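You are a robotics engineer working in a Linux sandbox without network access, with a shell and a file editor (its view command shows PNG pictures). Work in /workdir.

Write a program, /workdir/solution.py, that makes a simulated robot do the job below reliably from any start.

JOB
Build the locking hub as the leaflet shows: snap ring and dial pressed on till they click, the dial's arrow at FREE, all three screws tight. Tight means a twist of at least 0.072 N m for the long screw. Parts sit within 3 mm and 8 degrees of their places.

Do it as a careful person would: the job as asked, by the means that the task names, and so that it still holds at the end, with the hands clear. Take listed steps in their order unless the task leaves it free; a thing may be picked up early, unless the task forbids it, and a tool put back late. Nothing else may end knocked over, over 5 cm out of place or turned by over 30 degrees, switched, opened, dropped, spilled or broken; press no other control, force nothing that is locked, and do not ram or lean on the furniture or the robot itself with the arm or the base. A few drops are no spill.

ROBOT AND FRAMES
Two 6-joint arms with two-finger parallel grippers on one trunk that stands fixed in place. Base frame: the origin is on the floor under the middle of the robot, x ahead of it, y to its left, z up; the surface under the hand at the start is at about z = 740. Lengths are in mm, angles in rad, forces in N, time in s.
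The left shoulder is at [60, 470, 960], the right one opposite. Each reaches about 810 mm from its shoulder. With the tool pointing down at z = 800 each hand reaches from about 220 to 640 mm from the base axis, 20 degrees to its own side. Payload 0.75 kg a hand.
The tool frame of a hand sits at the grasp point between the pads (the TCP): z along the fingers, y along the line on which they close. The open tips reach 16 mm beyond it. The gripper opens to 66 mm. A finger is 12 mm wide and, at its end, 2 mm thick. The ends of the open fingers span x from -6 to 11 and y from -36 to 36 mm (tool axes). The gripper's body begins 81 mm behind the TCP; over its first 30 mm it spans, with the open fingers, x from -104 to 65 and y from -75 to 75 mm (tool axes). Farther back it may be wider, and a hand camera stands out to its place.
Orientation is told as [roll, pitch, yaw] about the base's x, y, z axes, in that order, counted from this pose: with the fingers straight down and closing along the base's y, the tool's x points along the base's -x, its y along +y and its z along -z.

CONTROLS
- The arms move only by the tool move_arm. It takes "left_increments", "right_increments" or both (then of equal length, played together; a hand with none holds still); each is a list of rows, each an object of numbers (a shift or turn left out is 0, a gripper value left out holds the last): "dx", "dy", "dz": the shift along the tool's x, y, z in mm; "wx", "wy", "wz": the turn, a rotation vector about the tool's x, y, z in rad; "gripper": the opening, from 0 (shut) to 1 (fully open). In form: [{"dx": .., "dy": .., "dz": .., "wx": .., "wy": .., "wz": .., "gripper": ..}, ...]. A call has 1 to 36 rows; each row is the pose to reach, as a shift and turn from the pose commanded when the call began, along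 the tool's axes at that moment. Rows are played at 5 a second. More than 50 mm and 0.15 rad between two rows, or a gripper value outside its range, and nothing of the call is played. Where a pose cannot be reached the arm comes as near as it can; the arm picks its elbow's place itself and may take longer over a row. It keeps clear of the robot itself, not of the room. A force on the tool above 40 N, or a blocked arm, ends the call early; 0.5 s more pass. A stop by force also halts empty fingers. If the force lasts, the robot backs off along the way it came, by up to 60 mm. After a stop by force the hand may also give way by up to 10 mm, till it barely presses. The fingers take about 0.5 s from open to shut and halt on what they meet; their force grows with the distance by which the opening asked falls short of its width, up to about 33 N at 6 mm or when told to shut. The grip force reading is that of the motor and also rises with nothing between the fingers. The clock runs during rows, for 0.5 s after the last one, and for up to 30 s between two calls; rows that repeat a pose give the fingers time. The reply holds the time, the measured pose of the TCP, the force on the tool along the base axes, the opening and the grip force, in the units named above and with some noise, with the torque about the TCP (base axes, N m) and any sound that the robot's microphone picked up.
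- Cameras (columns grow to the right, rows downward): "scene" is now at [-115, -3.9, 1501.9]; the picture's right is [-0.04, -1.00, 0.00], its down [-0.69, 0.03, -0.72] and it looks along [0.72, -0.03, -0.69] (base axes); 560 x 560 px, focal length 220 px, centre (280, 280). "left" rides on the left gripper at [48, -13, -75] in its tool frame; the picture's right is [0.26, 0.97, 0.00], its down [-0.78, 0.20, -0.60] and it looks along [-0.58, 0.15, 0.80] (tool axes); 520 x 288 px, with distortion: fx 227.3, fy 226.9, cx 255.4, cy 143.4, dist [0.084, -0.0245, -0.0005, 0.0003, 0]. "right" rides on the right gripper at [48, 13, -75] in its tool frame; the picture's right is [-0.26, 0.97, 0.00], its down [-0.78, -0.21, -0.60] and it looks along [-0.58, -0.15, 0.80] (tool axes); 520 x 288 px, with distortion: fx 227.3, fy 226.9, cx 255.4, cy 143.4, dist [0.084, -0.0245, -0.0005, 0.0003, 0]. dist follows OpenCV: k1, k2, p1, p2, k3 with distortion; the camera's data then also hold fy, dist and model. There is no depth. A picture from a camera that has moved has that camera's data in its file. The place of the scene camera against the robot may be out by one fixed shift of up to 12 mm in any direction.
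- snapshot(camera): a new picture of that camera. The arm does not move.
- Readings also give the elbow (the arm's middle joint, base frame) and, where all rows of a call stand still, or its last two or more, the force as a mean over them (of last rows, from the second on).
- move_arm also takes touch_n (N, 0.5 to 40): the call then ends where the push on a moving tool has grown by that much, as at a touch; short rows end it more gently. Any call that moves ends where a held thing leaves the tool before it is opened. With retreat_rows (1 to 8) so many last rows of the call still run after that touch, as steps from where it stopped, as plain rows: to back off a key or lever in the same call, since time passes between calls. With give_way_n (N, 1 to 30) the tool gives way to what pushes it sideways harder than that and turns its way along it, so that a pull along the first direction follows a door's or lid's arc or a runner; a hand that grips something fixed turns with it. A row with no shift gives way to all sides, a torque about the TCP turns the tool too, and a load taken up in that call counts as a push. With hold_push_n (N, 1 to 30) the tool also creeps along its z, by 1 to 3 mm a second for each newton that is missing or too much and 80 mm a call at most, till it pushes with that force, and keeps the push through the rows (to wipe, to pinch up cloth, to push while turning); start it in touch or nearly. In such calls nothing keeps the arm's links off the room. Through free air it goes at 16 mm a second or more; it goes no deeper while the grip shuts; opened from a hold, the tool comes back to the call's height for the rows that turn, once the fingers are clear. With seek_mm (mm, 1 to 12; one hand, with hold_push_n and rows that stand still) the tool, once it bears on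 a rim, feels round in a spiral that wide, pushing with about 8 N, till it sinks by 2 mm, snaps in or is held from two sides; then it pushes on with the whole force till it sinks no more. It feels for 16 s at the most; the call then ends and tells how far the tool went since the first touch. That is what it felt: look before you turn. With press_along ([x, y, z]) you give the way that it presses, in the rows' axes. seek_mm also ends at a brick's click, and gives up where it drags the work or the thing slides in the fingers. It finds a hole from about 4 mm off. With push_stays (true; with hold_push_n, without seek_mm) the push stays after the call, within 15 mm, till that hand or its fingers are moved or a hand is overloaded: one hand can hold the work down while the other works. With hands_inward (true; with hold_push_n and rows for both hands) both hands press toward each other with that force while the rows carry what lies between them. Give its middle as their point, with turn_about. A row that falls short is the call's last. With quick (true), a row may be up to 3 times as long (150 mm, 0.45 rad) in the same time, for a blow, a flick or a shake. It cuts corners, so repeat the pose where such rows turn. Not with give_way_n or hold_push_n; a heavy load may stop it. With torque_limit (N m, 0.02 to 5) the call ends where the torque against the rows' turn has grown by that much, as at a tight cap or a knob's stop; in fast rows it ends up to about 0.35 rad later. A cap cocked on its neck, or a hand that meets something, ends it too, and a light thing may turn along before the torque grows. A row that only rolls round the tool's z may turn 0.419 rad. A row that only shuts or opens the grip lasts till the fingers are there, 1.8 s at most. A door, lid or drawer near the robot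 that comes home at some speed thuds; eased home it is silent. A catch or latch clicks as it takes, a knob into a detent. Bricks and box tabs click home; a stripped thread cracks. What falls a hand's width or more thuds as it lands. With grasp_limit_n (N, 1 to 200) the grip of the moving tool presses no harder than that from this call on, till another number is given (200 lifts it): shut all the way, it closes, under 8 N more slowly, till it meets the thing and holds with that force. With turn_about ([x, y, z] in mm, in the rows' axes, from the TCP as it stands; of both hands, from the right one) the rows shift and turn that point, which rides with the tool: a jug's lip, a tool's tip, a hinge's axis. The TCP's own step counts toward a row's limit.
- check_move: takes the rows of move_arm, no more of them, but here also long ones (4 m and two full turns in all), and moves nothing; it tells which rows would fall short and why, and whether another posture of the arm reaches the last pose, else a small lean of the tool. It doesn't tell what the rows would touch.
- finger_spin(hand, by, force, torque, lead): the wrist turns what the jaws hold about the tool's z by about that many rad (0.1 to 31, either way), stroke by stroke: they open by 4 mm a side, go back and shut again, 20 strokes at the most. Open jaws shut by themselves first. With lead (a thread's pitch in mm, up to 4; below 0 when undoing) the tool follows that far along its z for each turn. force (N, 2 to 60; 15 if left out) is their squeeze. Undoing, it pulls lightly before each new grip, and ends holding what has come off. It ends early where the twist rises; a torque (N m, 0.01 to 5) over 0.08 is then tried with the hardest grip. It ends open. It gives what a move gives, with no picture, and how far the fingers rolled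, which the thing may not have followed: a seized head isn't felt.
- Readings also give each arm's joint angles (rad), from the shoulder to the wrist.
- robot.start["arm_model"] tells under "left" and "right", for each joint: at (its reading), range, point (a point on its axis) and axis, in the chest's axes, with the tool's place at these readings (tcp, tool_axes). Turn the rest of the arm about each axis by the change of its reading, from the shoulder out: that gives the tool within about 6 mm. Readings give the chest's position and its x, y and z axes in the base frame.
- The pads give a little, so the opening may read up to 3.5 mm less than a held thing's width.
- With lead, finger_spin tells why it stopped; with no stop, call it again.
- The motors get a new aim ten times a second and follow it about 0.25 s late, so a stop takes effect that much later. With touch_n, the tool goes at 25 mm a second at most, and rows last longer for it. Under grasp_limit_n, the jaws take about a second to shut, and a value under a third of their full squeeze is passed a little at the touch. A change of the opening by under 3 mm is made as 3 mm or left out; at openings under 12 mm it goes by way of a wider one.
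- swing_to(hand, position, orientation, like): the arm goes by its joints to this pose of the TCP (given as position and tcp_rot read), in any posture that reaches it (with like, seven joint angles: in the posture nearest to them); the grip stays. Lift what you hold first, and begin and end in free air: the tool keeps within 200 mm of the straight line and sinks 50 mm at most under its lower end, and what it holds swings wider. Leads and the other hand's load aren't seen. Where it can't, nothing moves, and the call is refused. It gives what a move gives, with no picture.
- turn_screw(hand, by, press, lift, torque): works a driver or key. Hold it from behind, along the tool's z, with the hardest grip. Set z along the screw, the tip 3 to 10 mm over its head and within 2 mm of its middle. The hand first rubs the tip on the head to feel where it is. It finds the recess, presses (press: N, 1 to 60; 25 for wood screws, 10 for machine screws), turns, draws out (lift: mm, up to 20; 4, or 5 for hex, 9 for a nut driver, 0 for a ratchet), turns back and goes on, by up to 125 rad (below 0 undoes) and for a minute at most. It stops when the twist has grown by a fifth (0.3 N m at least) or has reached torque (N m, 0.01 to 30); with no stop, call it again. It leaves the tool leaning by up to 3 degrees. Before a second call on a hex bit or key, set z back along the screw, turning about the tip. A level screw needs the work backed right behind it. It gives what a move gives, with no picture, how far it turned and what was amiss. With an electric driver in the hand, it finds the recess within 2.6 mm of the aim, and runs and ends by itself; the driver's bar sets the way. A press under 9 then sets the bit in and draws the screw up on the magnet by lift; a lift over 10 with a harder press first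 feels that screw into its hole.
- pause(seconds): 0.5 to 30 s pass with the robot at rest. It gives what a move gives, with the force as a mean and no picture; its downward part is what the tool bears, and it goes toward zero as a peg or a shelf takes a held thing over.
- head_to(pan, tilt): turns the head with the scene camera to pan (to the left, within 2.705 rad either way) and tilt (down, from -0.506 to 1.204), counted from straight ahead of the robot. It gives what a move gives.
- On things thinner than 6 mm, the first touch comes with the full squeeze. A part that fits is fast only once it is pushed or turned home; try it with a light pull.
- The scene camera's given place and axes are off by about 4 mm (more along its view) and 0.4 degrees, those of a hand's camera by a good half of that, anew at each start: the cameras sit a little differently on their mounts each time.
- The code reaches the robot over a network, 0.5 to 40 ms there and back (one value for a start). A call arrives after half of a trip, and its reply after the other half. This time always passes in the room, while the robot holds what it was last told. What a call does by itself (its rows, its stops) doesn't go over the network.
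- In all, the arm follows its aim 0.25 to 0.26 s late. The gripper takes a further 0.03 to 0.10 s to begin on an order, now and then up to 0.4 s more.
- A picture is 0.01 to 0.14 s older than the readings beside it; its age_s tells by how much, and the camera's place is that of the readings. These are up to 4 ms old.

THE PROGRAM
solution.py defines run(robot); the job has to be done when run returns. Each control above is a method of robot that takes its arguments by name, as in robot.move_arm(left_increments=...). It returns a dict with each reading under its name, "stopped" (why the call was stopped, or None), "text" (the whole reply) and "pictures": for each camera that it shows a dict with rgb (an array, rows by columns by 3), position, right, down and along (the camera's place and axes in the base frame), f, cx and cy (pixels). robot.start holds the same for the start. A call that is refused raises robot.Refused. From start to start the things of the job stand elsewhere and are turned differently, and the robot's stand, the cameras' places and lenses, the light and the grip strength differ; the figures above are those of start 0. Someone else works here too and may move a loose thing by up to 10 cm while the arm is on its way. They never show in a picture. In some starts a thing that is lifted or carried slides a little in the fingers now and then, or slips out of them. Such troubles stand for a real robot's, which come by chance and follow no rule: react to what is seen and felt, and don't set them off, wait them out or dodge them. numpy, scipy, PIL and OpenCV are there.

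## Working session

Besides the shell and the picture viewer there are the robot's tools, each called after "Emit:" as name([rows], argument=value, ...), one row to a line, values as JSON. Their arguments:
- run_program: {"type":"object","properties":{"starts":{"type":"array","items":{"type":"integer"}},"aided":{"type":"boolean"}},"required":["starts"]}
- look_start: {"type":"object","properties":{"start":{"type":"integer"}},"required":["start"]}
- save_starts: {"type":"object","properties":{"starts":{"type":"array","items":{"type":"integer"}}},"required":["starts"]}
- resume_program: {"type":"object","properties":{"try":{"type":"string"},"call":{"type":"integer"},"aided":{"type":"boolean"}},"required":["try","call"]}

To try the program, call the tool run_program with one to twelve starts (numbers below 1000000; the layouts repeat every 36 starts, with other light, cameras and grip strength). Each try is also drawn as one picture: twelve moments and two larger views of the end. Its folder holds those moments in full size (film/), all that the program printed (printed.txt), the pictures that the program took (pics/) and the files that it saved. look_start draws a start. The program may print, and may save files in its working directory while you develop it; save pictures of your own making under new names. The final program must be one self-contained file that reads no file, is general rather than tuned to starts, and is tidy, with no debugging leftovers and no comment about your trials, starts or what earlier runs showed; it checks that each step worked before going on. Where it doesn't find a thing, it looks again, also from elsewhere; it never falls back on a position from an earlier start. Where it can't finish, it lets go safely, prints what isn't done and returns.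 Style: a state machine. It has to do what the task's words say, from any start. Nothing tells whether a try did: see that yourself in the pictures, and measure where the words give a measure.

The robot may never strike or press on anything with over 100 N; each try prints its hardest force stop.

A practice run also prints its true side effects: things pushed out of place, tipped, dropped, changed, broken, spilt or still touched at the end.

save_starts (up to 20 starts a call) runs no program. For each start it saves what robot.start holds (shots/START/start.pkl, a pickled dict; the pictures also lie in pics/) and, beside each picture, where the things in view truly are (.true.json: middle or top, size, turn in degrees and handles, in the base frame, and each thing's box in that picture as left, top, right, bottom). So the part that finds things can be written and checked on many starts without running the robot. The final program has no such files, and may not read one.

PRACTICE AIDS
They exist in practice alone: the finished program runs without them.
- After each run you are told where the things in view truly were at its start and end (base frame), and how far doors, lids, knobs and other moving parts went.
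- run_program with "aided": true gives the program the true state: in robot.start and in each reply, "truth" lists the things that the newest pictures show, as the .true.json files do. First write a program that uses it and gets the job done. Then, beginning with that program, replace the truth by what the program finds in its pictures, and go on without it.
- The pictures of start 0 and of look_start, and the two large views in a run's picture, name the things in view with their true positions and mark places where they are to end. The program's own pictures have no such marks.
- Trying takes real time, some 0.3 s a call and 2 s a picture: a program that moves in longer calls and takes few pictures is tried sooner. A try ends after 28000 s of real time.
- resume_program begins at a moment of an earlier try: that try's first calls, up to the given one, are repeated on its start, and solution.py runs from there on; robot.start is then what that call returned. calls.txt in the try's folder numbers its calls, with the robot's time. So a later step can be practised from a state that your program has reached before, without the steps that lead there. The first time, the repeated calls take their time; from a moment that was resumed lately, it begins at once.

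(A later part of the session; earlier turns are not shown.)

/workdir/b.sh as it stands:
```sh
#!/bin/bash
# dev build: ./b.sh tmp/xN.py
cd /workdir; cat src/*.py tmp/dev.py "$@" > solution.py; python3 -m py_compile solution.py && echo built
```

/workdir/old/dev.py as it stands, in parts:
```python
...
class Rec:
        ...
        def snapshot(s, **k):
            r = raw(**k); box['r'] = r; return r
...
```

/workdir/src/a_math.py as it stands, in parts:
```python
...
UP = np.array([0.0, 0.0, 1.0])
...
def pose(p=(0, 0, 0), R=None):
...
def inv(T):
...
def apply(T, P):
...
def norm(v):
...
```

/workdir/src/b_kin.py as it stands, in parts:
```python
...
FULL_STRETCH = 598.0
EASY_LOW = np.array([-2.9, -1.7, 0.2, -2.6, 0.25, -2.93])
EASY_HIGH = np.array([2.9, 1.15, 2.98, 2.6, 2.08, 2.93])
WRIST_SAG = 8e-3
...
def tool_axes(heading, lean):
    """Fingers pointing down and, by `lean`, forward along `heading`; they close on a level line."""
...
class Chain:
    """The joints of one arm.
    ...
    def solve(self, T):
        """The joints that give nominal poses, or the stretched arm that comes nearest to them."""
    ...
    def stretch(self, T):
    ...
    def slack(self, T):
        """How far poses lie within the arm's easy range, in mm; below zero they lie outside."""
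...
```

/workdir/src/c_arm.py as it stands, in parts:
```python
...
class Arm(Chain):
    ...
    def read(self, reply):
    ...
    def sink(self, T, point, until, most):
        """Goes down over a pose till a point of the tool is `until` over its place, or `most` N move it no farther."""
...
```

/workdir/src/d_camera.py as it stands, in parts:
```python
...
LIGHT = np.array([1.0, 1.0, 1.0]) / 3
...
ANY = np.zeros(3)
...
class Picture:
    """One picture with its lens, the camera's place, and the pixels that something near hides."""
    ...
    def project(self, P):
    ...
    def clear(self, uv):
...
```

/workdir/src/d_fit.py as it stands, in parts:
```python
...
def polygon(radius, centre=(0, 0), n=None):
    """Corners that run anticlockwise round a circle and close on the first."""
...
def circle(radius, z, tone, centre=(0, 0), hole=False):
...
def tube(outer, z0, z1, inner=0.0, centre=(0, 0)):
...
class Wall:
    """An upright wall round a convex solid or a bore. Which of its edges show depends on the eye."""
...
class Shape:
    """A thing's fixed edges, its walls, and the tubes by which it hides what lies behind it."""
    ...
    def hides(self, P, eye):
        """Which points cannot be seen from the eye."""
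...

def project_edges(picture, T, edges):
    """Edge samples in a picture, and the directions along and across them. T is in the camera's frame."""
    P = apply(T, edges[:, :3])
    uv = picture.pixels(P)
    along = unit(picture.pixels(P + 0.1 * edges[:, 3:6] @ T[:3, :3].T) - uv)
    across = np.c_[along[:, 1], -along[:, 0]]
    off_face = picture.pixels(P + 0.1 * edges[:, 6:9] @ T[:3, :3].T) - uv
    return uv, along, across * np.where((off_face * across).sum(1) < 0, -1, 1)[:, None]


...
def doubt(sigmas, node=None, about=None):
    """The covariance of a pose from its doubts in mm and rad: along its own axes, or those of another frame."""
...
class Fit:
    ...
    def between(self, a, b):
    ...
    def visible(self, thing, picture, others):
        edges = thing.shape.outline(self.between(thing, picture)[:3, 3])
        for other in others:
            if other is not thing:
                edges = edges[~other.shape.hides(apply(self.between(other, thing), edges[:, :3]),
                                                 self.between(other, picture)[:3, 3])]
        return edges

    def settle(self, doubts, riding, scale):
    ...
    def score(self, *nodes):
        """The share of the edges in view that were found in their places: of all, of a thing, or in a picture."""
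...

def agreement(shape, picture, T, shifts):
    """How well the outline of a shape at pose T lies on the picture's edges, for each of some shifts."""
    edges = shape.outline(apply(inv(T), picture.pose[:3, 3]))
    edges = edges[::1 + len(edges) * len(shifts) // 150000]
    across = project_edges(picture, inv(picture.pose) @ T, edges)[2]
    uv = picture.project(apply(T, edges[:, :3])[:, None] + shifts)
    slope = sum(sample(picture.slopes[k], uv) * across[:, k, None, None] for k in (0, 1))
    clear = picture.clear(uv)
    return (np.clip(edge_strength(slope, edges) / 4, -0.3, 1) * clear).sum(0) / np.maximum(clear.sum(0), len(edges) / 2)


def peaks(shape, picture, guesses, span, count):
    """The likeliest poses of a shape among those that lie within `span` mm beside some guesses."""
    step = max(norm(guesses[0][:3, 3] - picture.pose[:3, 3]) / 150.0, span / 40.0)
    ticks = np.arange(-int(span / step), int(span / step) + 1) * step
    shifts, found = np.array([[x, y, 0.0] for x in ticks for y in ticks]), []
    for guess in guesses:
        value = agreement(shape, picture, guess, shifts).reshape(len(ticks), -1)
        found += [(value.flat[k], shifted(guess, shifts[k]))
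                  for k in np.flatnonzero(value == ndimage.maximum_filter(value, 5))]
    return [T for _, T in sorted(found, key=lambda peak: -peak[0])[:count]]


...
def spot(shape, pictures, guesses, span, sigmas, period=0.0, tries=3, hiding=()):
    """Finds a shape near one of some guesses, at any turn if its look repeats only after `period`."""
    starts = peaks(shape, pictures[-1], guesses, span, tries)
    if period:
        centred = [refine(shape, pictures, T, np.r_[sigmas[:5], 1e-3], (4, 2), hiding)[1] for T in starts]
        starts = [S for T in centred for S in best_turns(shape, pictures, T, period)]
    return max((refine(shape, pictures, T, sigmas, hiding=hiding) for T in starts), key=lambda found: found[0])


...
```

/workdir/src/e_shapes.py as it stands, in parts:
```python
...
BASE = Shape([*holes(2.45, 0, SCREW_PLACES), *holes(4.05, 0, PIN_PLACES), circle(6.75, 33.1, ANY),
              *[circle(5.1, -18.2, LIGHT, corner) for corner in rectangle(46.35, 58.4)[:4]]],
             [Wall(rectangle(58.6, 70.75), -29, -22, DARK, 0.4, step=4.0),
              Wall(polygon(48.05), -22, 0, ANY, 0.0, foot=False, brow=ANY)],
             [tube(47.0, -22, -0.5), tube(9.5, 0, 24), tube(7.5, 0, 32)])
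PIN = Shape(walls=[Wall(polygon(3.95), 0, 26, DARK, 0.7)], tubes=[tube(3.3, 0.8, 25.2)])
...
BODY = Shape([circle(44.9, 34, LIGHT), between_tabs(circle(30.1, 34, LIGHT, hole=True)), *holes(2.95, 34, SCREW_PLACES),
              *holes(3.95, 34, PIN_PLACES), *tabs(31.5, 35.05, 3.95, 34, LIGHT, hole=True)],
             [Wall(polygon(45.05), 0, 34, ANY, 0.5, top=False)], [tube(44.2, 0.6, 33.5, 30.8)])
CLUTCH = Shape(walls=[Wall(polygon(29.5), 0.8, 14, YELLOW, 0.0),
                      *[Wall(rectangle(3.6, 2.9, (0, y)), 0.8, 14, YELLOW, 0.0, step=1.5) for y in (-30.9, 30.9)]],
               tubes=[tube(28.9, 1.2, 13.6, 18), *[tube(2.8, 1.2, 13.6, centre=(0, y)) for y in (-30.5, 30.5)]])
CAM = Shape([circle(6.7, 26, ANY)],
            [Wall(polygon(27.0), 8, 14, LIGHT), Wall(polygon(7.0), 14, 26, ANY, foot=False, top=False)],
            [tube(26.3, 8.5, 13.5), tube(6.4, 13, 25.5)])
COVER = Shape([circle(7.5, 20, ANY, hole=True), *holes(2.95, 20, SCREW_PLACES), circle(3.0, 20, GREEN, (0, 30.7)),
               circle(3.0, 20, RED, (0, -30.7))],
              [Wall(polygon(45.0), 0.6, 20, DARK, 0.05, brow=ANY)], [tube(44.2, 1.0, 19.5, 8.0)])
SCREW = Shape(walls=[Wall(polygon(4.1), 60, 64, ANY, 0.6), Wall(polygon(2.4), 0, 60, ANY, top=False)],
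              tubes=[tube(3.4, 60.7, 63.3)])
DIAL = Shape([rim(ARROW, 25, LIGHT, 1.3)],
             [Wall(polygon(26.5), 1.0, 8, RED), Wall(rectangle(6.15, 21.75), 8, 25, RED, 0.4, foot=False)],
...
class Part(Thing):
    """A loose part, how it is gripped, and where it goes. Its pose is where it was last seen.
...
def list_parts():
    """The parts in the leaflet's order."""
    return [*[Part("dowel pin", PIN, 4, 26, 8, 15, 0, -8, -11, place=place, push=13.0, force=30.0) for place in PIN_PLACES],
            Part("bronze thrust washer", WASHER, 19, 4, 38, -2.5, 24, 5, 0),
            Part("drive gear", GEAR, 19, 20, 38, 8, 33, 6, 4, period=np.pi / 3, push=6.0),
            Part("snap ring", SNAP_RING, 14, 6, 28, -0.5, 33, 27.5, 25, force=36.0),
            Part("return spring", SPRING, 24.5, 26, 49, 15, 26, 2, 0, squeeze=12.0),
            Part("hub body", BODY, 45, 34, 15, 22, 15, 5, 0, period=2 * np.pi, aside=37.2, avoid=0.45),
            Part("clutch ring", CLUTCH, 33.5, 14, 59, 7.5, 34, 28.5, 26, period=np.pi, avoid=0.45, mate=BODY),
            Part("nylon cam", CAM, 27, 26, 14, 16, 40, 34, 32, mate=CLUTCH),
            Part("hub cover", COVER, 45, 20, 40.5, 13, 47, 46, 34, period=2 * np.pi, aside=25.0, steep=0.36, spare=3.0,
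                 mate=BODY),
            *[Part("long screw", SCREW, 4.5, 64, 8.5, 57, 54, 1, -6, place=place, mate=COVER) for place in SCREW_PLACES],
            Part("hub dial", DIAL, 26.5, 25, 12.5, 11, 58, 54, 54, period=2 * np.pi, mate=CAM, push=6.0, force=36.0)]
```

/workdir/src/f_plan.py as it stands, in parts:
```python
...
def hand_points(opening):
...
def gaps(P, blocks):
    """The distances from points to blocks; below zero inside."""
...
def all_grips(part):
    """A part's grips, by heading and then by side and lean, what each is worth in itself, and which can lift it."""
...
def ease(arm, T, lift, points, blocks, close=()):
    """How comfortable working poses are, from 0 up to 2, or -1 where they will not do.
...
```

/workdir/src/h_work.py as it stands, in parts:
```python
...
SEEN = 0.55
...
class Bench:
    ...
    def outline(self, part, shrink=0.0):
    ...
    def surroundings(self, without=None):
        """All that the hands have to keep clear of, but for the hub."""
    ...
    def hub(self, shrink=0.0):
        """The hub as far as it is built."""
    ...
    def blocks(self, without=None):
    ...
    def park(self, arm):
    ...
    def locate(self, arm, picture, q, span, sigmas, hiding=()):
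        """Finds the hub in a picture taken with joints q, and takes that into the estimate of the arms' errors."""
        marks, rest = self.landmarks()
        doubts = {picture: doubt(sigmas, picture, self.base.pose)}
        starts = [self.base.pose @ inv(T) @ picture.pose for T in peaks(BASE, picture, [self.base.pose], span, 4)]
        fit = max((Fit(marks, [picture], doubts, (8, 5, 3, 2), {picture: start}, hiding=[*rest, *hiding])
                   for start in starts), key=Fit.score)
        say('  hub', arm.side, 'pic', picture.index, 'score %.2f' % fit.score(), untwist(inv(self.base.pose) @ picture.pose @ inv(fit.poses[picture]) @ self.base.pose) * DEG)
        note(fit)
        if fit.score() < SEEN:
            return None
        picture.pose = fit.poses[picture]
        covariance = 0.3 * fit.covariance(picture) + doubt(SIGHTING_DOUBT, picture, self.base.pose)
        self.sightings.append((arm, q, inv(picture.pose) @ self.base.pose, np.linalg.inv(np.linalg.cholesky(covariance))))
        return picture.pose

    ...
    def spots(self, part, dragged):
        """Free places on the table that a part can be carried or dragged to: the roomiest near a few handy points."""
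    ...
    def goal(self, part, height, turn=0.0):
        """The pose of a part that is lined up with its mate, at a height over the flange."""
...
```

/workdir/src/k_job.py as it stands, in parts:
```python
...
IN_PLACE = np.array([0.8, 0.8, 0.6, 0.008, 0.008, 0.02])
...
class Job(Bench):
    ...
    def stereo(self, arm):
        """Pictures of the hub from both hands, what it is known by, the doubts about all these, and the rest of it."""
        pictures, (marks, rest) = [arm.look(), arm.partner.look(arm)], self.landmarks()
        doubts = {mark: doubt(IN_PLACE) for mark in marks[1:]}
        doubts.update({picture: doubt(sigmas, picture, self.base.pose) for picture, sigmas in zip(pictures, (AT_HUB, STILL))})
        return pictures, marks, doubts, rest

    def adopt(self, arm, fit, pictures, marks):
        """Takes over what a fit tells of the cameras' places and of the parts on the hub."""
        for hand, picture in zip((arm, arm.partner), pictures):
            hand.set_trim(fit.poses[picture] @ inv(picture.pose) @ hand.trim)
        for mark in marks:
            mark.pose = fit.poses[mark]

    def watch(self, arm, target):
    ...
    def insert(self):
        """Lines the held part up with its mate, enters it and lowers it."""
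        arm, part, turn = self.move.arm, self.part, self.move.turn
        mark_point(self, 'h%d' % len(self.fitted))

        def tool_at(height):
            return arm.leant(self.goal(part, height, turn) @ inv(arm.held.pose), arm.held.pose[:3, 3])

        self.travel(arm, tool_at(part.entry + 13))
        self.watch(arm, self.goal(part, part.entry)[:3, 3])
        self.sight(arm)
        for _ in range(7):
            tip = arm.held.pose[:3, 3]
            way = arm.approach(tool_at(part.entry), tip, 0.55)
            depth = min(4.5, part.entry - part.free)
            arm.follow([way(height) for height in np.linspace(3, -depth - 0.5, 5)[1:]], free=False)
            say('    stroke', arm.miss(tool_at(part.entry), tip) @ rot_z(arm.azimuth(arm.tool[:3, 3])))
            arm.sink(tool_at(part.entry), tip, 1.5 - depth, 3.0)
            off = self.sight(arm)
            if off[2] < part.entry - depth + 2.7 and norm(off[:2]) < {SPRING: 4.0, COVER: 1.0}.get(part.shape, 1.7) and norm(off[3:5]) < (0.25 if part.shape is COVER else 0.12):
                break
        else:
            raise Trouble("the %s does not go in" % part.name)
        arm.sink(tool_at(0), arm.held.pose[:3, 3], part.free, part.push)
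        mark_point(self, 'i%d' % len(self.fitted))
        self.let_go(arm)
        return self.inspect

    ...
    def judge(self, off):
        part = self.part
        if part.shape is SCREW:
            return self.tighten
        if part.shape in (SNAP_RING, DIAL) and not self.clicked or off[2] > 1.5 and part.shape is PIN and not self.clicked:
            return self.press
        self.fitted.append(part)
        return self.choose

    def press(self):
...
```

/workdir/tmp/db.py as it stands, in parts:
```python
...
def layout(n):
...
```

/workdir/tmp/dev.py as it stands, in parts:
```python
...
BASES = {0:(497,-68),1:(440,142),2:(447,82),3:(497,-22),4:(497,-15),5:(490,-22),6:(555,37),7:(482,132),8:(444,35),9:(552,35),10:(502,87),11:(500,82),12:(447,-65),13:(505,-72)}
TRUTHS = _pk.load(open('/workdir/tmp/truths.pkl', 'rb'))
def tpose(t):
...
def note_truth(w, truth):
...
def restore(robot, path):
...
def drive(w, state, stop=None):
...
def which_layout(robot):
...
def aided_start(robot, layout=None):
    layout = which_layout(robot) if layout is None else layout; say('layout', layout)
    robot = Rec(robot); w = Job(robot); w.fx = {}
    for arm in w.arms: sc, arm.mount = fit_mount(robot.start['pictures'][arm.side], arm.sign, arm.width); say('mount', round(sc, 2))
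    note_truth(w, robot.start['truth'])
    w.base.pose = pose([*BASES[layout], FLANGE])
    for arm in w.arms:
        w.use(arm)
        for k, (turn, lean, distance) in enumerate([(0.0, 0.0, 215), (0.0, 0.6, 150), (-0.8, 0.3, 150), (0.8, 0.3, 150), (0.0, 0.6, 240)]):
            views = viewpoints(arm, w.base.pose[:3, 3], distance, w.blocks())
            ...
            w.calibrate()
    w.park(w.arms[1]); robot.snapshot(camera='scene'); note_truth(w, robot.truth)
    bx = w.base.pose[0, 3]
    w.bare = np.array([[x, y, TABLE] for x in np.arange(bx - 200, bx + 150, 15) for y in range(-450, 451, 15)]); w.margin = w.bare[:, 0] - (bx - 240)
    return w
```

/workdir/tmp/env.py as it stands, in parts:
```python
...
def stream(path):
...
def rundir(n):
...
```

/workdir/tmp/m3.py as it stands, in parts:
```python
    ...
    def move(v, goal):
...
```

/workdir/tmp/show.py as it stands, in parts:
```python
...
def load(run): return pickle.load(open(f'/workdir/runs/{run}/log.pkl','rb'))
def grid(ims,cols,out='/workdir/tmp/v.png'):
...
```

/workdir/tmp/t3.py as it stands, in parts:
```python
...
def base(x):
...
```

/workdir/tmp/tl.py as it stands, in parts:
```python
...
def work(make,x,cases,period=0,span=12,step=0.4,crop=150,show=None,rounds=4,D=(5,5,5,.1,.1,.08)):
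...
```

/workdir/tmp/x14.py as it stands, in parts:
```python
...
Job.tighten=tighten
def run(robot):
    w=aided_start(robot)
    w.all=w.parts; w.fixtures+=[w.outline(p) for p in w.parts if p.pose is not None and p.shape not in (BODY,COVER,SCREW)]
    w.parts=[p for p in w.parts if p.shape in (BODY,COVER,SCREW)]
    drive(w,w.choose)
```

View /workdir/tmp/v.png

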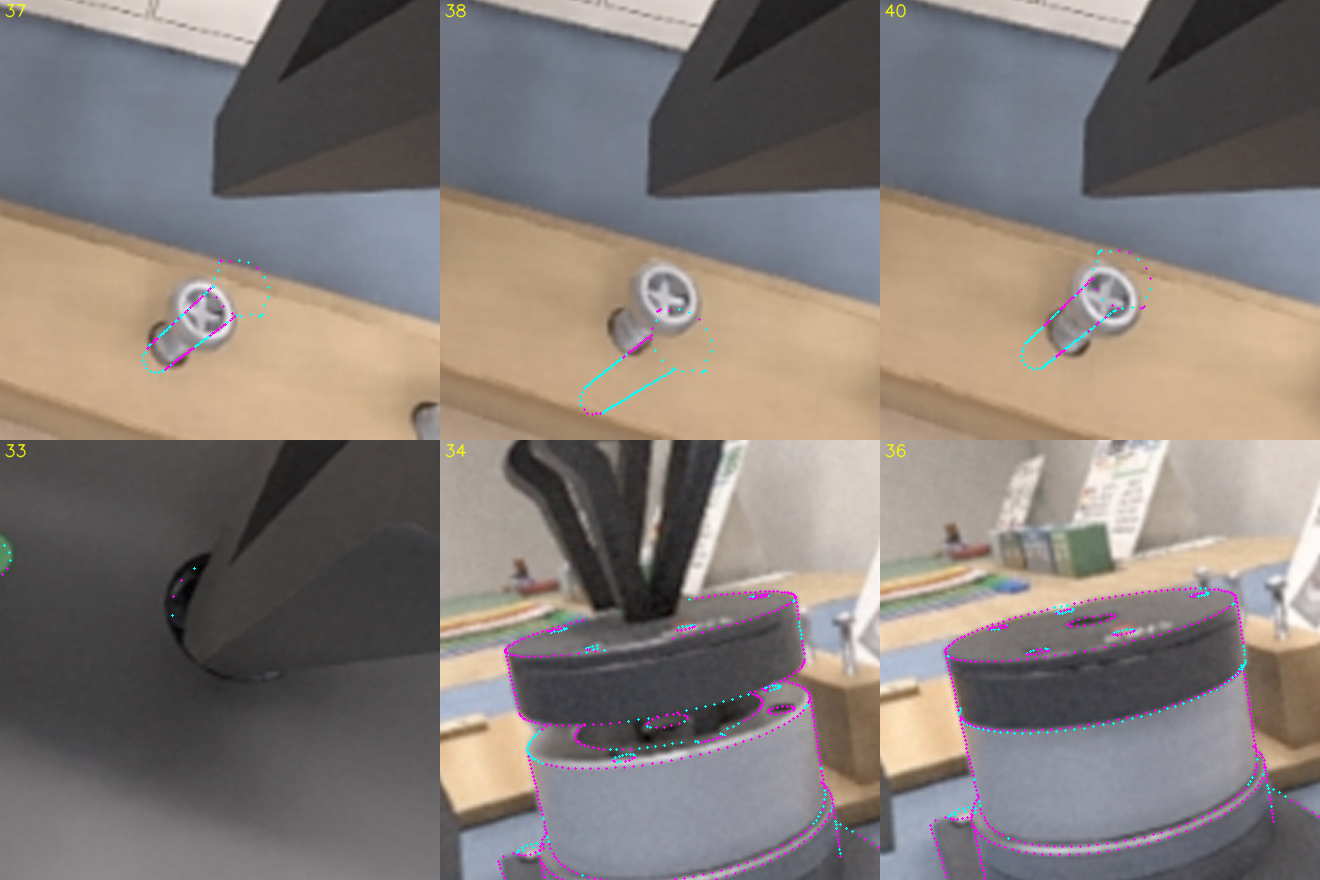

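```bash
cd /workdir && cat tmp/tl.py | cut -c1-260
```

```text
exec(open('/workdir/tmp/env.py').read())
def oldfit(run,i,k): return [T for j,kk,T in stream(rundir(run)+'/fits.pkl') if j==i and kk==k][-1]
def opic(run,i,other=None):
    P=stream(rundir(run)+'/pics.pkl'); return mk(P[i],other=None if other is None else P[other])
def pcase(run,i,k,other=None,d=(0,0,0)):
    return [opic(run,i,other),shifted(oldfit(run,i,k),d)]
def work(make,x,cases,period=0,span=12,step=0.4,crop=150,show=None,rounds=4,D=(5,5,5,.1,.1,.08)):
    for c in cases:
        c[1]=max((spot(make(x),[c[0]],[shifted(c[1],UP*z)],span,np.array(D),0) for z in (0,-4,4)),key=lambda r:r[0])[1]
    def between(x):
        sh=make(x); r=[refine(sh,[p],T,D,(3,2,2)) for p,T in cases]
        for c,(s,T) in zip(cases,r): c[1]=T
        return np.array([s for s,T in r])
    print(between(x))
    def score(x):
        sh=make(x); return np.mean([refine(sh,[p],T,D,(2,))[0] for p,T in cases])
    x=tune(score,x,step,rounds,between); print(between(x))
    return [overlay(cases[k][0],[(make(x),cases[k][1])],crop,330) for k in (show or range(len(cases)))]
```

```bash
cd /workdir && cat > tmp/t.py <<'E'
exec(open('/workdir/tmp/tl.py').read())
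cases=[]
P=stream('/workdir/runs/036_start1/pics.pkl')
def newpic(e):
    p=Picture(e['pic'],e['place']); p.blocked=np.unpackbits(e['blocked'])[:p.blocked.size].reshape(p.blocked.shape); return p
for i in (37,38,40): cases.append([newpic(P[i]),pose([535,220,752])])
cases.append([newpic(P[37]),pose([532,180,752])]); cases.append([newpic(P[40]),pose([539,260,752])])
P2=stream('/workdir/runs/031_start9/pics.pkl'); P3=stream('/workdir/runs/032_start9/pics.pkl')
for e in P2+P3:
    p=newpic(e)
    for c in ([604,320,752],[608,280,752],[611,240,752]):
        uv=p.project(np.array(c)+[[0,0,64],[0,0,40]]); d=norm(p.pose[:3,3]-c-UP*60)
        if p.clear(uv).all() and 70<d<190 and (apply(inv(p.pose),c)[2]>40): cases.append([p,pose(c)])
print(len(cases))
def make(x):
    return Shape([circle(x[3],64,LIGHT,hole=True)],[Wall(polygon(x[0],n=30),x[4],64,ANY,x[2],step=1.0),Wall(polygon(x[1]),41,60,ANY,foot=False,top=False,step=3)],[tube(x[0]-0.7,60.7,63.3)])
ims=work(make,[4.5,2.5,0.7,3.0,60.3],cases[:12],span=14,step=0.25,crop=80,D=(5,5,1.5,.02,.02,.01))
grid(ims,4)
E
python3 tmp/t.py
```

```text
6
[0.71 0.76 0.71 0.68 0.71 0.75]
dims [ 4.55  2.55  0.65  2.75 61.65] score 0.776
[0.82 0.87 0.82 0.65 0.75 0.64]
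```

View /workdir/tmp/v.png

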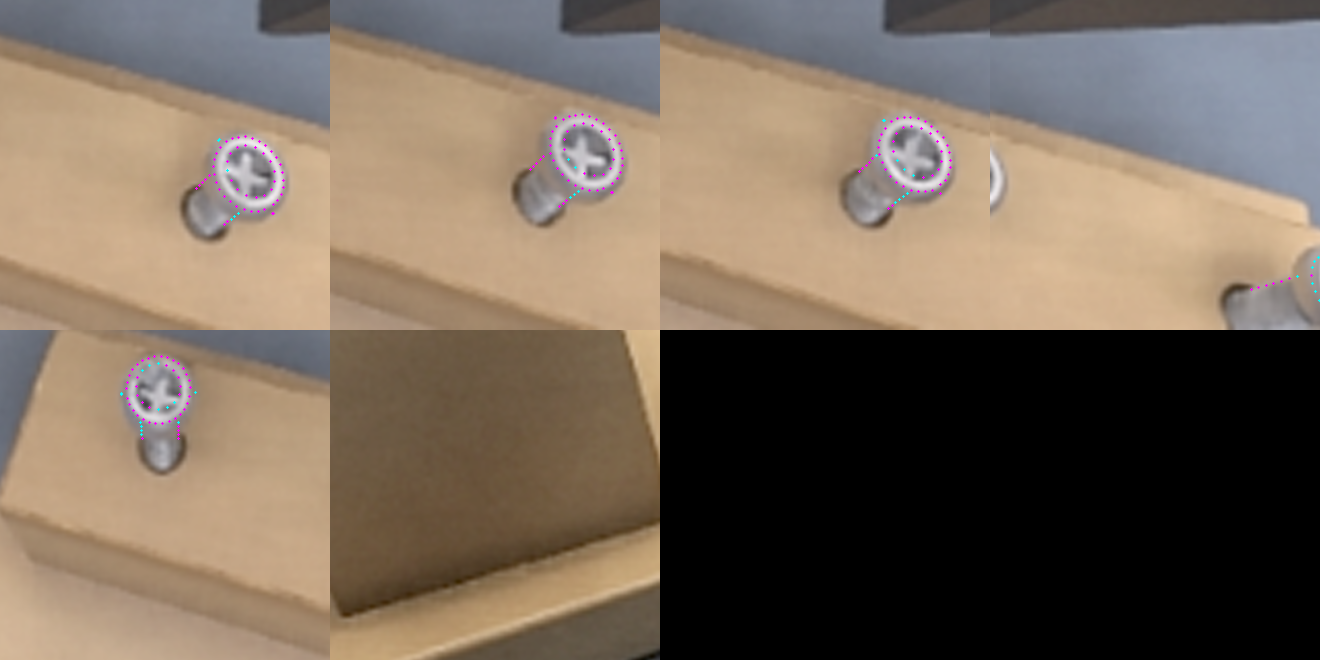

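```bash
cd /workdir && python3 - <<'E'
p='src/e_shapes.py'; s=open(p).read()
a=s.index('SCREW = Shape('); b=s.index('DIAL = Shape(')
s=s[:a]+'''SCREW = Shape([circle(2.75, 64, LIGHT, hole=True)],
              [Wall(polygon(4.55, n=30), 60.5, 64, ANY, 0.65, step=1.0), Wall(polygon(2.5), 0, 60, ANY, top=False, step=3.0)],
              [tube(3.85, 60.7, 63.3)])
'''+s[b:]
s=s.replace('Part("long screw", SCREW, 4.5, 64, 8.5,','Part("long screw", SCREW, 4.6, 64, 9.2,')
open(p,'w').write(s)
p='src/d_fit.py'; s=open(p).read()
s=s.replace('''def project_edges(picture, T, edges):''','''def edges_in_view(shape, T, eye, others=()):
    """The edge samples of a shape at pose T that show past other shapes, each given with its pose."""
    edges = shape.outline(apply(inv(T), eye))
    for other, S in others:
        edges = edges[~other.hides(apply(inv(S) @ T, edges[:, :3]), apply(inv(S), eye))]
    return edges


def project_edges(picture, T, edges):''')
s=s.replace('''        edges = thing.shape.outline(self.between(thing, picture)[:3, 3])
        for other in others:
            if other is not thing:
                edges = edges[~other.shape.hides(apply(self.between(other, thing), edges[:, :3]),
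                                                 self.between(other, picture)[:3, 3])]
        return edges
''','''        return edges_in_view(thing.shape, self.poses[thing], self.poses[picture][:3, 3],
                             [(other.shape, self.poses[other]) for other in others if other is not thing])
''')
s=s.replace('''def agreement(shape, picture, T, shifts):''','''def agreement(shape, picture, T, shifts, hiding=()):''')
s=s.replace('''    edges = shape.outline(apply(inv(T), picture.pose[:3, 3]))
    edges = edges[::1''','''    edges = edges_in_view(shape, T, picture.pose[:3, 3], [(other.shape, other.pose) for other in hiding])
    if not len(edges):
        return np.zeros(len(shifts))
    edges = edges[::1''')
s=s.replace('def peaks(shape, picture, guesses, span, count):','def peaks(shape, picture, guesses, span, count, hiding=()):')
s=s.replace('value = agreement(shape, picture, guess, shifts).reshape','value = agreement(shape, picture, guess, shifts, hiding).reshape')
s=s.replace('starts = peaks(shape, pictures[-1], guesses, span, tries)','starts = peaks(shape, pictures[-1], guesses, span, tries, hiding)')
open(p,'w').write(s)
p='src/h_work.py'; s=open(p).read()
s=s.replace('''        starts = [self.base.pose @ inv(T) @ picture.pose for T in peaks(BASE, picture, [self.base.pose], span, 4)]''','''        found = peaks(BASE, picture, [self.base.pose], span, 4, self.fitted)
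        starts = [self.base.pose @ inv(T) @ picture.pose for T in found]''')
open(p,'w').write(s)
E
cat > tmp/off.py <<'E'
# offline access to a checkpoint: w=load_ck(run,tag)
import os,sys
exec(open('/workdir/tmp/env.py').read())
os.makedirs('/tmp/off',exist_ok=True); os.chdir('/tmp/off')
exec(open('/workdir/tmp/dev.py').read())
def say(*a): print(*a)
def note(*a): pass
def note_pose(*a): pass
class _Fake: start={}; Refused=Exception
def load_ck(run,tag): return restore(_Fake(),rundir(run)+'/ck_%s.pkl'%tag)
def newpic(e):
    p=Picture(e['pic'],e['place'].copy()); p.blocked=np.unpackbits(e['blocked'])[:p.blocked.size].reshape(p.blocked.shape); p.index=-1; return p
E
cat > tmp/t.py <<'E'
exec(open('/workdir/tmp/off.py').read())
w=load_ck('036_start4','c1'); part=w.parts[1]; print(part.pose[:3,3],w.base.pose[:3,3])
grips,worth,lifts=all_grips(part)
for arm in w.arms:
    E=ease(arm,part.pose@grips,25,hand_points(46),w.surroundings(part),w.hub(1.5)); print(arm.side,E.max(0),(arm.slack(part.pose@grips)).max(0))
print([s[:2,3] for s in w.spots(part,True)]); print(gaps(part.pose[:3,3],w.blocks(part))-45)
E
python3 tmp/t.py
```

```text
[623.   7. 740.] [497. -15. 770.]
left [-1. -1. -1. -1. -1. -1. -1. -1. -1. -1. -1. -1. -1. -1.] [-128.71 -114.98  -94.08  -77.69  -63.71  -50.04  -49.32  -51.13  -53.28  -44.47  -22.27  -12.11   -4.52   -5.88]
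right [-1. -1. -1. -1. -1. -1. -1. -1. -1. -1. -1. -1. -1. -1.] [-131.01 -117.28  -96.38  -79.98  -66.    -52.31  -48.62  -50.42  -52.53  -54.66  -25.56  -14.18   -5.93   -7.23]
[array([ 552., -135.]), array([552., 105.]), array([597.,  75.]), array([ 612., -150.]), array([612., -75.]), array([612., -45.]), array([612.,   0.]), array([612.,  75.])]
[-45.    79.87  73.38  73.38 285.43 270.   300.6  186.73 214.63 383.07 187.01 166.91 257.76 407.1  148.36 164.49 124.38  89.27  22.    34.91  73.91  78.39]
```

```bash
cd /workdir && cat > tmp/t.py <<'E'
exec(open('/workdir/tmp/off.py').read())
st=pickle.load(open('/workdir/shots/4/start.pkl','rb'))
print([np.round(j['range'],3) for j in st['arm_model']['left']['joints']] if 'joints' in st['arm_model']['left'] else st['arm_model']['left'])
c=Chain('left')
for d in (660,680,700,715,730,745):
  for lean in (0.48,0.6,0.7,0.8,0.9,1.0,1.1):
    R=tool_axes(0,lean); T=pose(np.array([60+d,470,754])-R@[8.3,0,18.2],R); q=c.solve(T)
    print('%d:%.2f s%d q1 %.2f q4 %.2f'%(d,lean,c.stretch(T),q[1],q[4]),end=' | ')
  print()
E
python3 tmp/t.py
```

```text
{'at': [0.87563, 0.12811, 0.0, 1.26641, 0.00017, 1.76226, 0.87197], 'range': [[-3.05433, 3.05433], [-1.81514, 1.22173], [0.0, 0.0], [0.03491, 3.10669], [-3.05433, 3.05433], [-1.8326, 2.19911], [-3.05433, 3.05433]], 'point': [[60.0, 470.0, -48.0], [60.0, 470.0, 0.0], [60.0, 470.0, 0.0], [122.4, 395.2, 289.9], [248.5, 244.0, 325.0], [311.5, 168.4, 342.6], [310.5, 169.6, 237.8]], 'axis': [[0.0, 0.0, -1.0], [0.768, 0.6405, 0.0], [0.0, 0.0, 0.0], [0.768, 0.6405, 0.0], [-0.6306, 0.756, -0.1755], [0.768, 0.6405, -0.0002], [0.0098, -0.0115, 0.9999]], 'slides': [False, False, False, False, False, False, False], 'tcp': [309.7, 170.7, 142.9], 'tool_axes': [[-1.0, 0.003, 0.009], [0.0031, 0.9999,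 0.0115], [-0.009, 0.0115, -0.9999]]}
660:0.48 s566 q1 1.03 q4 0.71 | 660:0.60 s544 q1 0.96 q4 0.47 | 660:0.70 s527 q1 0.93 q4 0.29 | 660:0.80 s511 q1 0.91 q4 0.11 | 660:0.90 s498 q1 0.91 q4 0.07 | 660:1.00 s487 q1 0.91 q4 0.24 | 660:1.10 s480 q1 0.94 q4 0.40 | 
680:0.48 s586 q1 1.14 q4 0.82 | 680:0.60 s564 q1 1.04 q4 0.56 | 680:0.70 s546 q1 1.00 q4 0.36 | 680:0.80 s531 q1 0.97 q4 0.17 | 680:0.90 s518 q1 0.96 q4 0.00 | 680:1.00 s507 q1 0.96 q4 0.17 | 680:1.10 s499 q1 0.98 q4 0.34 | 
700:0.48 s606 q1 1.39 q4 1.08 | 700:0.60 s584 q1 1.15 q4 0.66 | 700:0.70 s566 q1 1.08 q4 0.45 | 700:0.80 s551 q1 1.04 q4 0.25 | 700:0.90 s538 q1 1.02 q4 0.07 | 700:1.00 s527 q1 1.02 q4 0.10 | 700:1.10 s519 q1 1.03 q4 0.27 | 
715:0.48 s621 q1 1.39 q4 1.08 | 715:0.60 s599 q1 1.26 q4 0.78 | 715:0.70 s581 q1 1.15 q4 0.53 | 715:0.80 s566 q1 1.10 q4 0.32 | 715:0.90 s553 q1 1.07 q4 0.13 | 715:1.00 s542 q1 1.07 q4 0.05 | 715:1.10 s533 q1 1.08 q4 0.21 | 
730:0.48 s636 q1 1.39 q4 1.08 | 730:0.60 s614 q1 1.41 q4 0.94 | 730:0.70 s596 q1 1.26 q4 0.64 | 730:0.80 s581 q1 1.18 q4 0.40 | 730:0.90 s568 q1 1.14 q4 0.20 | 730:1.00 s557 q1 1.12 q4 0.02 | 730:1.10 s548 q1 1.12 q4 0.15 | 
745:0.48 s651 q1 1.39 q4 1.08 | 745:0.60 s629 q1 1.41 q4 0.94 | 745:0.70 s611 q1 1.43 q4 0.82 | 745:0.80 s596 q1 1.28 q4 0.51 | 745:0.90 s582 q1 1.21 q4 0.28 | 745:1.00 s571 q1 1.18 q4 0.09 | 745:1.10 s563 q1 1.18 q4 0.09 | 
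```

```bash
cd /workdir && python3 - <<'E'
p='src/b_kin.py'; s=open(p).read()
s=s.replace('-2.6, 0.25, -2.93])','-2.6, 0.2, -2.93])').replace('[2.9, 1.15, 2.98,','[2.9, 1.19, 2.98,')
open(p,'w').write(s)
p='src/e_shapes.py'; s=open(p).read()
s=s.replace('''40.5, 13, 47, 46, 34, period=2 * np.pi, aside=25.0, steep=0.36, spare=3.0,
                 mate=BODY),''','''40.5, 13, 46, 46, 34, period=2 * np.pi, aside=25.0, steep=0.36, spare=3.0,
                 mate=CAM),''')
s=s.replace('avoid=0.45, mate=BODY),','avoid=0.45),').replace('40, 34, 32, mate=CLUTCH),','40, 34, 32),')
open(p,'w').write(s)
p='src/k_job.py'; s=open(p).read()
s=s.replace('''        doubts = {mark: doubt(IN_PLACE) for mark in marks[1:]}
''','''        doubts = {mark: doubt(IN_PLACE) for mark in marks if mark.shape in (CAM, COVER)}
''')
s=s.replace('''            mark.pose = fit.poses[mark]
''','''            if fit.score(mark, pictures[0]) > SEEN:
                mark.pose = fit.poses[mark]
''')
s=s.replace('''        arm.sink(tool_at(0), arm.held.pose[:3, 3], part.free, part.push)
''','''        if part.free < part.entry:
            arm.sink(tool_at(0), arm.held.pose[:3, 3], part.free, part.push)
''')
s=s.replace('''        self.fitted.append(part)
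        return self.choose
''','''        if part.shape not in (CAM, COVER):
            part.pose = self.goal(part, part.seat, self.move.turn)
        self.fitted.append(part)
        return self.choose
''')
open(p,'w').write(s)
s=open('tmp/x14.py').read()
a=s.index('def run(robot):')
s=s[:a]+'''def run(robot):
    short=which_layout(robot) in (2,4)
    w=aided_start(robot)
    if short:
        w.all=w.parts; w.fixtures+=[w.outline(p) for p in w.parts if p.pose is not None and p.shape not in (PIN,BODY,COVER,SCREW)]
        w.parts=[p for p in w.parts if p.shape in (PIN,BODY,COVER,SCREW)]
    drive(w,w.choose)
'''
open('tmp/x14.py','w').write(s)
p='tmp/dev.py'; s=open(p).read()
s=s.replace('''    w.park(w.arms[1]); robot.snapshot(camera='scene'); note_truth(w, robot.truth)
''','''    w.park(w.arms[1]); robot.snapshot(camera='scene'); note_truth(w, robot.truth); note_truth(w, [t for t in TRUTHS[layout] if t['name'] not in {u['name'] for u in robot.truth} or t['name'] in ('dowel pin', 'long screw')])
''')
open(p,'w').write(s)
import sys,pickle; sys.path.insert(0,'tmp'); from db import layout
pickle.dump({n:layout(n) for n in range(14)},open('tmp/truths.pkl','wb'))
E
./b.sh tmp/x14.py
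```

```text
built
```

Emit:
run_program(starts=[2,4,0,3], aided=true)

```text
start 2: the program crashed; ended at 149 s after 74 calls; force stops 1, the hardest at 50 N; side effects: none; picture: runs/037_start2/film.png
truly, at the start (base frame, mm): dowel pin middle [393.0, 91.0, 761.0], turned 17.0 degrees; dowel pin middle [602.0, 339.0, 753.0], turned 128.0 degrees; bronze thrust washer middle [304.0, 326.0, 766.0], turned -90.0 degrees; drive gear middle [332.0, 462.0, 750.0], turned 33.0 degrees; return spring middle [310.0, 24.0, 753.0], turned -15.0 degrees; hub body middle [314.0, 142.0, 757.0], turned 170.0 degrees; clutch ring middle [381.0, -191.0, 747.0], turned -105.0 degrees; nylon cam middle [369.0, -295.0, 753.0], turned -64.0 degrees; hub cover middle [560.0, 71.0, 750.0], turned 133.0 degrees; snap ring middle [299.0, 256.0, 767.0], turned -90.0 degrees; long screw middle [522.0, 193.0, 784.0], turned -89.0 degrees; hub dial middle [487.0, -211.0, 752.0], turned -167.0 degrees; stubby screwdriver middle [515.0, -96.0, 794.0], turned -66.0 degrees; screwdriver holder middle [512.0, -93.0, 760.0], turned -59.0 degrees; gear board middle [339.0, 316.0, 753.0], turned -90.0 degrees; long screw holder middle [522.0, 233.0, 766.0], turned -89.0 degrees
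truly, at the end (base frame, mm): dowel pin middle [340.0, 85.0, 744.0], turned 1.0 degrees; bronze thrust washer middle [304.0, 326.0, 766.0], turned -90.0 degrees; drive gear middle [332.0, 462.0, 750.0], turned 33.0 degrees; return spring middle [310.0, 24.0, 753.0], turned -15.0 degrees; hub body middle [318.0, 138.0, 757.0], turned 170.0 degrees; clutch ring middle [381.0, -191.0, 747.0], turned -105.0 degrees; nylon cam middle [369.0, -295.0, 753.0], turned -64.0 degrees; hub cover middle [560.0, 71.0, 750.0], turned 133.0 degrees; snap ring middle [299.0, 256.0, 767.0], turned -90.0 degrees; hub dial middle [487.0, -211.0, 752.0], turned -167.0 degrees; stubby screwdriver middle [515.0, -96.0, 794.0], turned -66.0 degrees; screwdriver holder middle [512.0, -93.0, 760.0], turned -59.0 degrees; gear board middle [339.0, 316.0, 753.0], turned -90.0 degrees; long screw holder middle [522.0, 233.0, 766.0], turned -89.0 degrees
Traceback (most recent call last):
  File "solution.py", line 1593, in run
    drive(w,w.choose)
    ~~~~~^^^^^^^^^^^^
  File "solution.py", line 1517, in drive
    try: state = state()
                 ~~~~~^^
  File "solution.py", line 1274, in pick
    raise Trouble("the %s is not where it was" % part.name)
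<run_path>.Trouble: the dowel pin is not where it was

start 4: the program crashed; ended at 314 s after 216 calls; force stops 0; side effects: none; picture: runs/037_start4/film.png
truly, at the start (base frame, mm): dowel pin middle [286.0, 100.0, 753.0], turned -134.0 degrees; dowel pin middle [522.0, 220.0, 753.0], turned -13.0 degrees; bronze thrust washer middle [407.0, 183.0, 766.0], turned -90.0 degrees; drive gear middle [316.0, 332.0, 750.0], turned 74.0 degrees; return spring middle [387.0, -7.0, 753.0], turned -116.0 degrees; hub body middle [608.0, -170.0, 757.0], turned 66.0 degrees; clutch ring middle [358.0, -200.0, 747.0], turned 105.0 degrees; nylon cam middle [443.0, -437.0, 753.0], turned 44.0 degrees; hub cover middle [623.0, 7.0, 750.0], turned -13.0 degrees; snap ring middle [401.0, 113.0, 767.0], turned -90.0 degrees; long screw middle [608.0, 235.0, 784.0], turned -86.0 degrees; long screw middle [611.0, 195.0, 784.0], turned -86.0 degrees; long screw middle [614.0, 155.0, 784.0], turned -86.0 degrees; hub dial middle [480.0, -160.0, 752.0], turned 131.0 degrees; gear board middle [442.0, 173.0, 753.0], turned -90.0 degrees
truly, at the end (base frame, mm): dowel pin middle [503.0, -61.0, 774.0], turned 80.0 degrees; bronze thrust washer middle [406.0, 183.0, 766.0], turned -90.0 degrees; drive gear middle [316.0, 332.0, 750.0], turned 74.0 degrees; return spring middle [387.0, -7.0, 753.0], turned -116.0 degrees; hub body middle [495.0, -14.0, 791.0], turned -89.0 degrees; clutch ring middle [358.0, -200.0, 747.0], turned 105.0 degrees; nylon cam middle [443.0, -437.0, 753.0], turned 44.0 degrees; hub cover middle [623.0, 7.0, 750.0], turned -13.0 degrees; snap ring middle [401.0, 113.0, 767.0], turned -90.0 degrees; hub dial middle [480.0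, -160.0, 752.0], turned 131.0 degrees; stubby screwdriver middle [556.0, -339.0, 794.0], turned -59.0 degrees; screwdriver holder middle [552.0, -336.0, 760.0], turned -53.0 degrees; gear board middle [441.0, 173.0, 753.0], turned -90.0 degrees; long screw holder middle [611.0, 195.0, 766.0], turned -86.0 degrees
Traceback (most recent call last):
  File "solution.py", line 1593, in run
    drive(w,w.choose)
    ~~~~~^^^^^^^^^^^^
  File "solution.py", line 1517, in drive
    try: state = state()
                 ~~~~~^^
  File "solution.py", line 1257, in plan
    raise Trouble("no hand can take the " + self.part.name)
<run_path>.Trouble: no hand can take the hub cover

start 0: the program crashed; ended at 237 s after 157 calls; force stops 0; side effects: hub dowel0 is still touched; picture: runs/037_start0/film.png
truly, at the start (base frame, mm): dowel pin middle [429.0, 261.0, 765.0], turned 70.0 degrees; bronze thrust washer middle [386.0, 173.0, 766.0], turned -90.0 degrees; drive gear middle [331.0, 19.0, 750.0], turned -38.0 degrees; return spring middle [363.0, 305.0, 753.0], turned -169.0 degrees; hub body middle [412.0, -252.0, 757.0], turned -100.0 degrees; clutch ring middle [359.0, -393.0, 747.0], turned 104.0 degrees; nylon cam middle [481.0, -543.0, 753.0], turned -22.0 degrees; hub cover middle [598.0, -135.0, 750.0], turned -37.0 degrees; snap ring middle [381.0, 103.0, 767.0], turned -90.0 degrees; long screw middle [627.0, 186.0, 784.0], turned -76.0 degrees; long screw middle [637.0, 148.0, 784.0], turned -76.0 degrees; long screw middle [647.0, 109.0, 784.0], turned -76.0 degrees; hub dial middle [506.0, -432.0, 752.0], turned -170.0 degrees; gear board middle [421.0, 163.0, 753.0], turned -90.0 degrees; long screw holder middle [637.0, 148.0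, 766.0], turned -76.0 degrees
truly, at the end (base frame, mm): dowel pin middle [522.0, -91.0, 781.0], turned -96.0 degrees; dowel pin middle [522.0, -38.0, 772.0], turned -95.0 degrees; drive gear middle [331.0, 19.0, 750.0], turned -38.0 degrees; return spring middle [363.0, 305.0, 753.0], turned -169.0 degrees; hub body middle [412.0, -252.0, 757.0], turned -100.0 degrees; clutch ring middle [359.0, -393.0, 747.0], turned 104.0 degrees; nylon cam middle [481.0, -543.0, 753.0], turned -22.0 degrees; hub cover middle [598.0, -135.0, 750.0], turned -37.0 degrees; long screw middle [637.0, 148.0, 784.0], turned -76.0 degrees; long screw middle [647.0, 109.0, 784.0], turned -76.0 degrees; hub dial middle [506.0, -432.0, 752.0], turned -170.0 degrees; gear board middle [421.0, 163.0, 753.0], turned -90.0 degrees; long screw holder middle [637.0, 148.0, 766.0], turned -76.0 degrees; stubby screwdriver middle [605.0, -362.0, 794.0], turned -63.0 degrees; screwdriver holder middle [602.0, -360.0, 760.0], turned -56.0 degrees; hub leaflet middle [848.0, -37.0, 873.0], turned -89.0 degrees
Traceback (most recent call last):
  File "solution.py", line 1593, in run
    drive(w,w.choose)
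    ~~~~~^^^^^^^^^^^^
  File "solution.py", line 1517, in drive
    try: state = state()
                 ~~~~~^^
  File "solution.py", line 1355, in insert
    raise Trouble("the %s does not go in" % part.name)
<run_path>.Trouble: the dowel pin does not go in

start 3: the program crashed; ended at 602 s after 410 calls; force stops 0; side effects: none; picture: runs/037_start3/film.png
truly, at the start (base frame, mm): dowel pin middle [574.0, 271.0, 753.0], turned 44.0 degrees; bronze thrust washer middle [405.0, 168.0, 766.0], turned -84.0 degrees; drive gear middle [452.0, 366.0, 750.0], turned -138.0 degrees; return spring middle [330.0, -8.0, 753.0], turned 2.0 degrees; hub body middle [341.0, -113.0, 757.0], turned 13.0 degrees; clutch ring middle [423.0, -403.0, 747.0], turned -84.0 degrees; nylon cam middle [466.0, -228.0, 753.0], turned -14.0 degrees; hub cover middle [589.0, -146.0, 750.0], turned -107.0 degrees; snap ring middle [407.0, 98.0, 767.0], turned -84.0 degrees; long screw middle [632.0, 231.0, 784.0], turned -84.0 degrees; long screw middle [637.0, 191.0, 784.0], turned -84.0 degrees; long screw middle [641.0, 152.0, 784.0], turned -84.0 degrees; hub dial middle [651.0, -344.0, 752.0], turned 173.0 degrees; gear board middle [441.0, 162.0, 753.0], turned -84.0 degrees; stubby screwdriver middle [598.0, -251.0, 794.0], turned -99.0 degrees; screwdriver holder middle [597.0, -246.0, 760.0], turned -93.0 degrees
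truly, at the end (base frame, mm): hub body middle [495.0, -16.0, 787.0], turned -90.0 degrees; clutch ring middle [496.0, -15.0, 803.0], turned -90.0 degrees; nylon cam middle [496.0, -14.0, 818.0], turned -91.0 degrees; hub cover middle [589.0, -146.0, 750.0], turned -107.0 degrees; hub dial middle [651.0, -344.0, 752.0], turned 173.0 degrees; gear board middle [441.0, 162.0, 753.0], turned -84.0 degrees; stubby screwdriver middle [598.0, -251.0, 794.0], turned -99.0 degrees; screwdriver holder middle [597.0, -246.0, 760.0], turned -93.0 degrees
Traceback (most recent call last):
  File "solution.py", line 1593, in run
    drive(w,w.choose)
    ~~~~~^^^^^^^^^^^^
  File "solution.py", line 1517, in drive
    try: state = state()
                 ~~~~~^^
  File "solution.py", line 1257, in plan
    raise Trouble("no hand can take the " + self.part.name)
<run_path>.Trouble: no hand can take the hub cover
```

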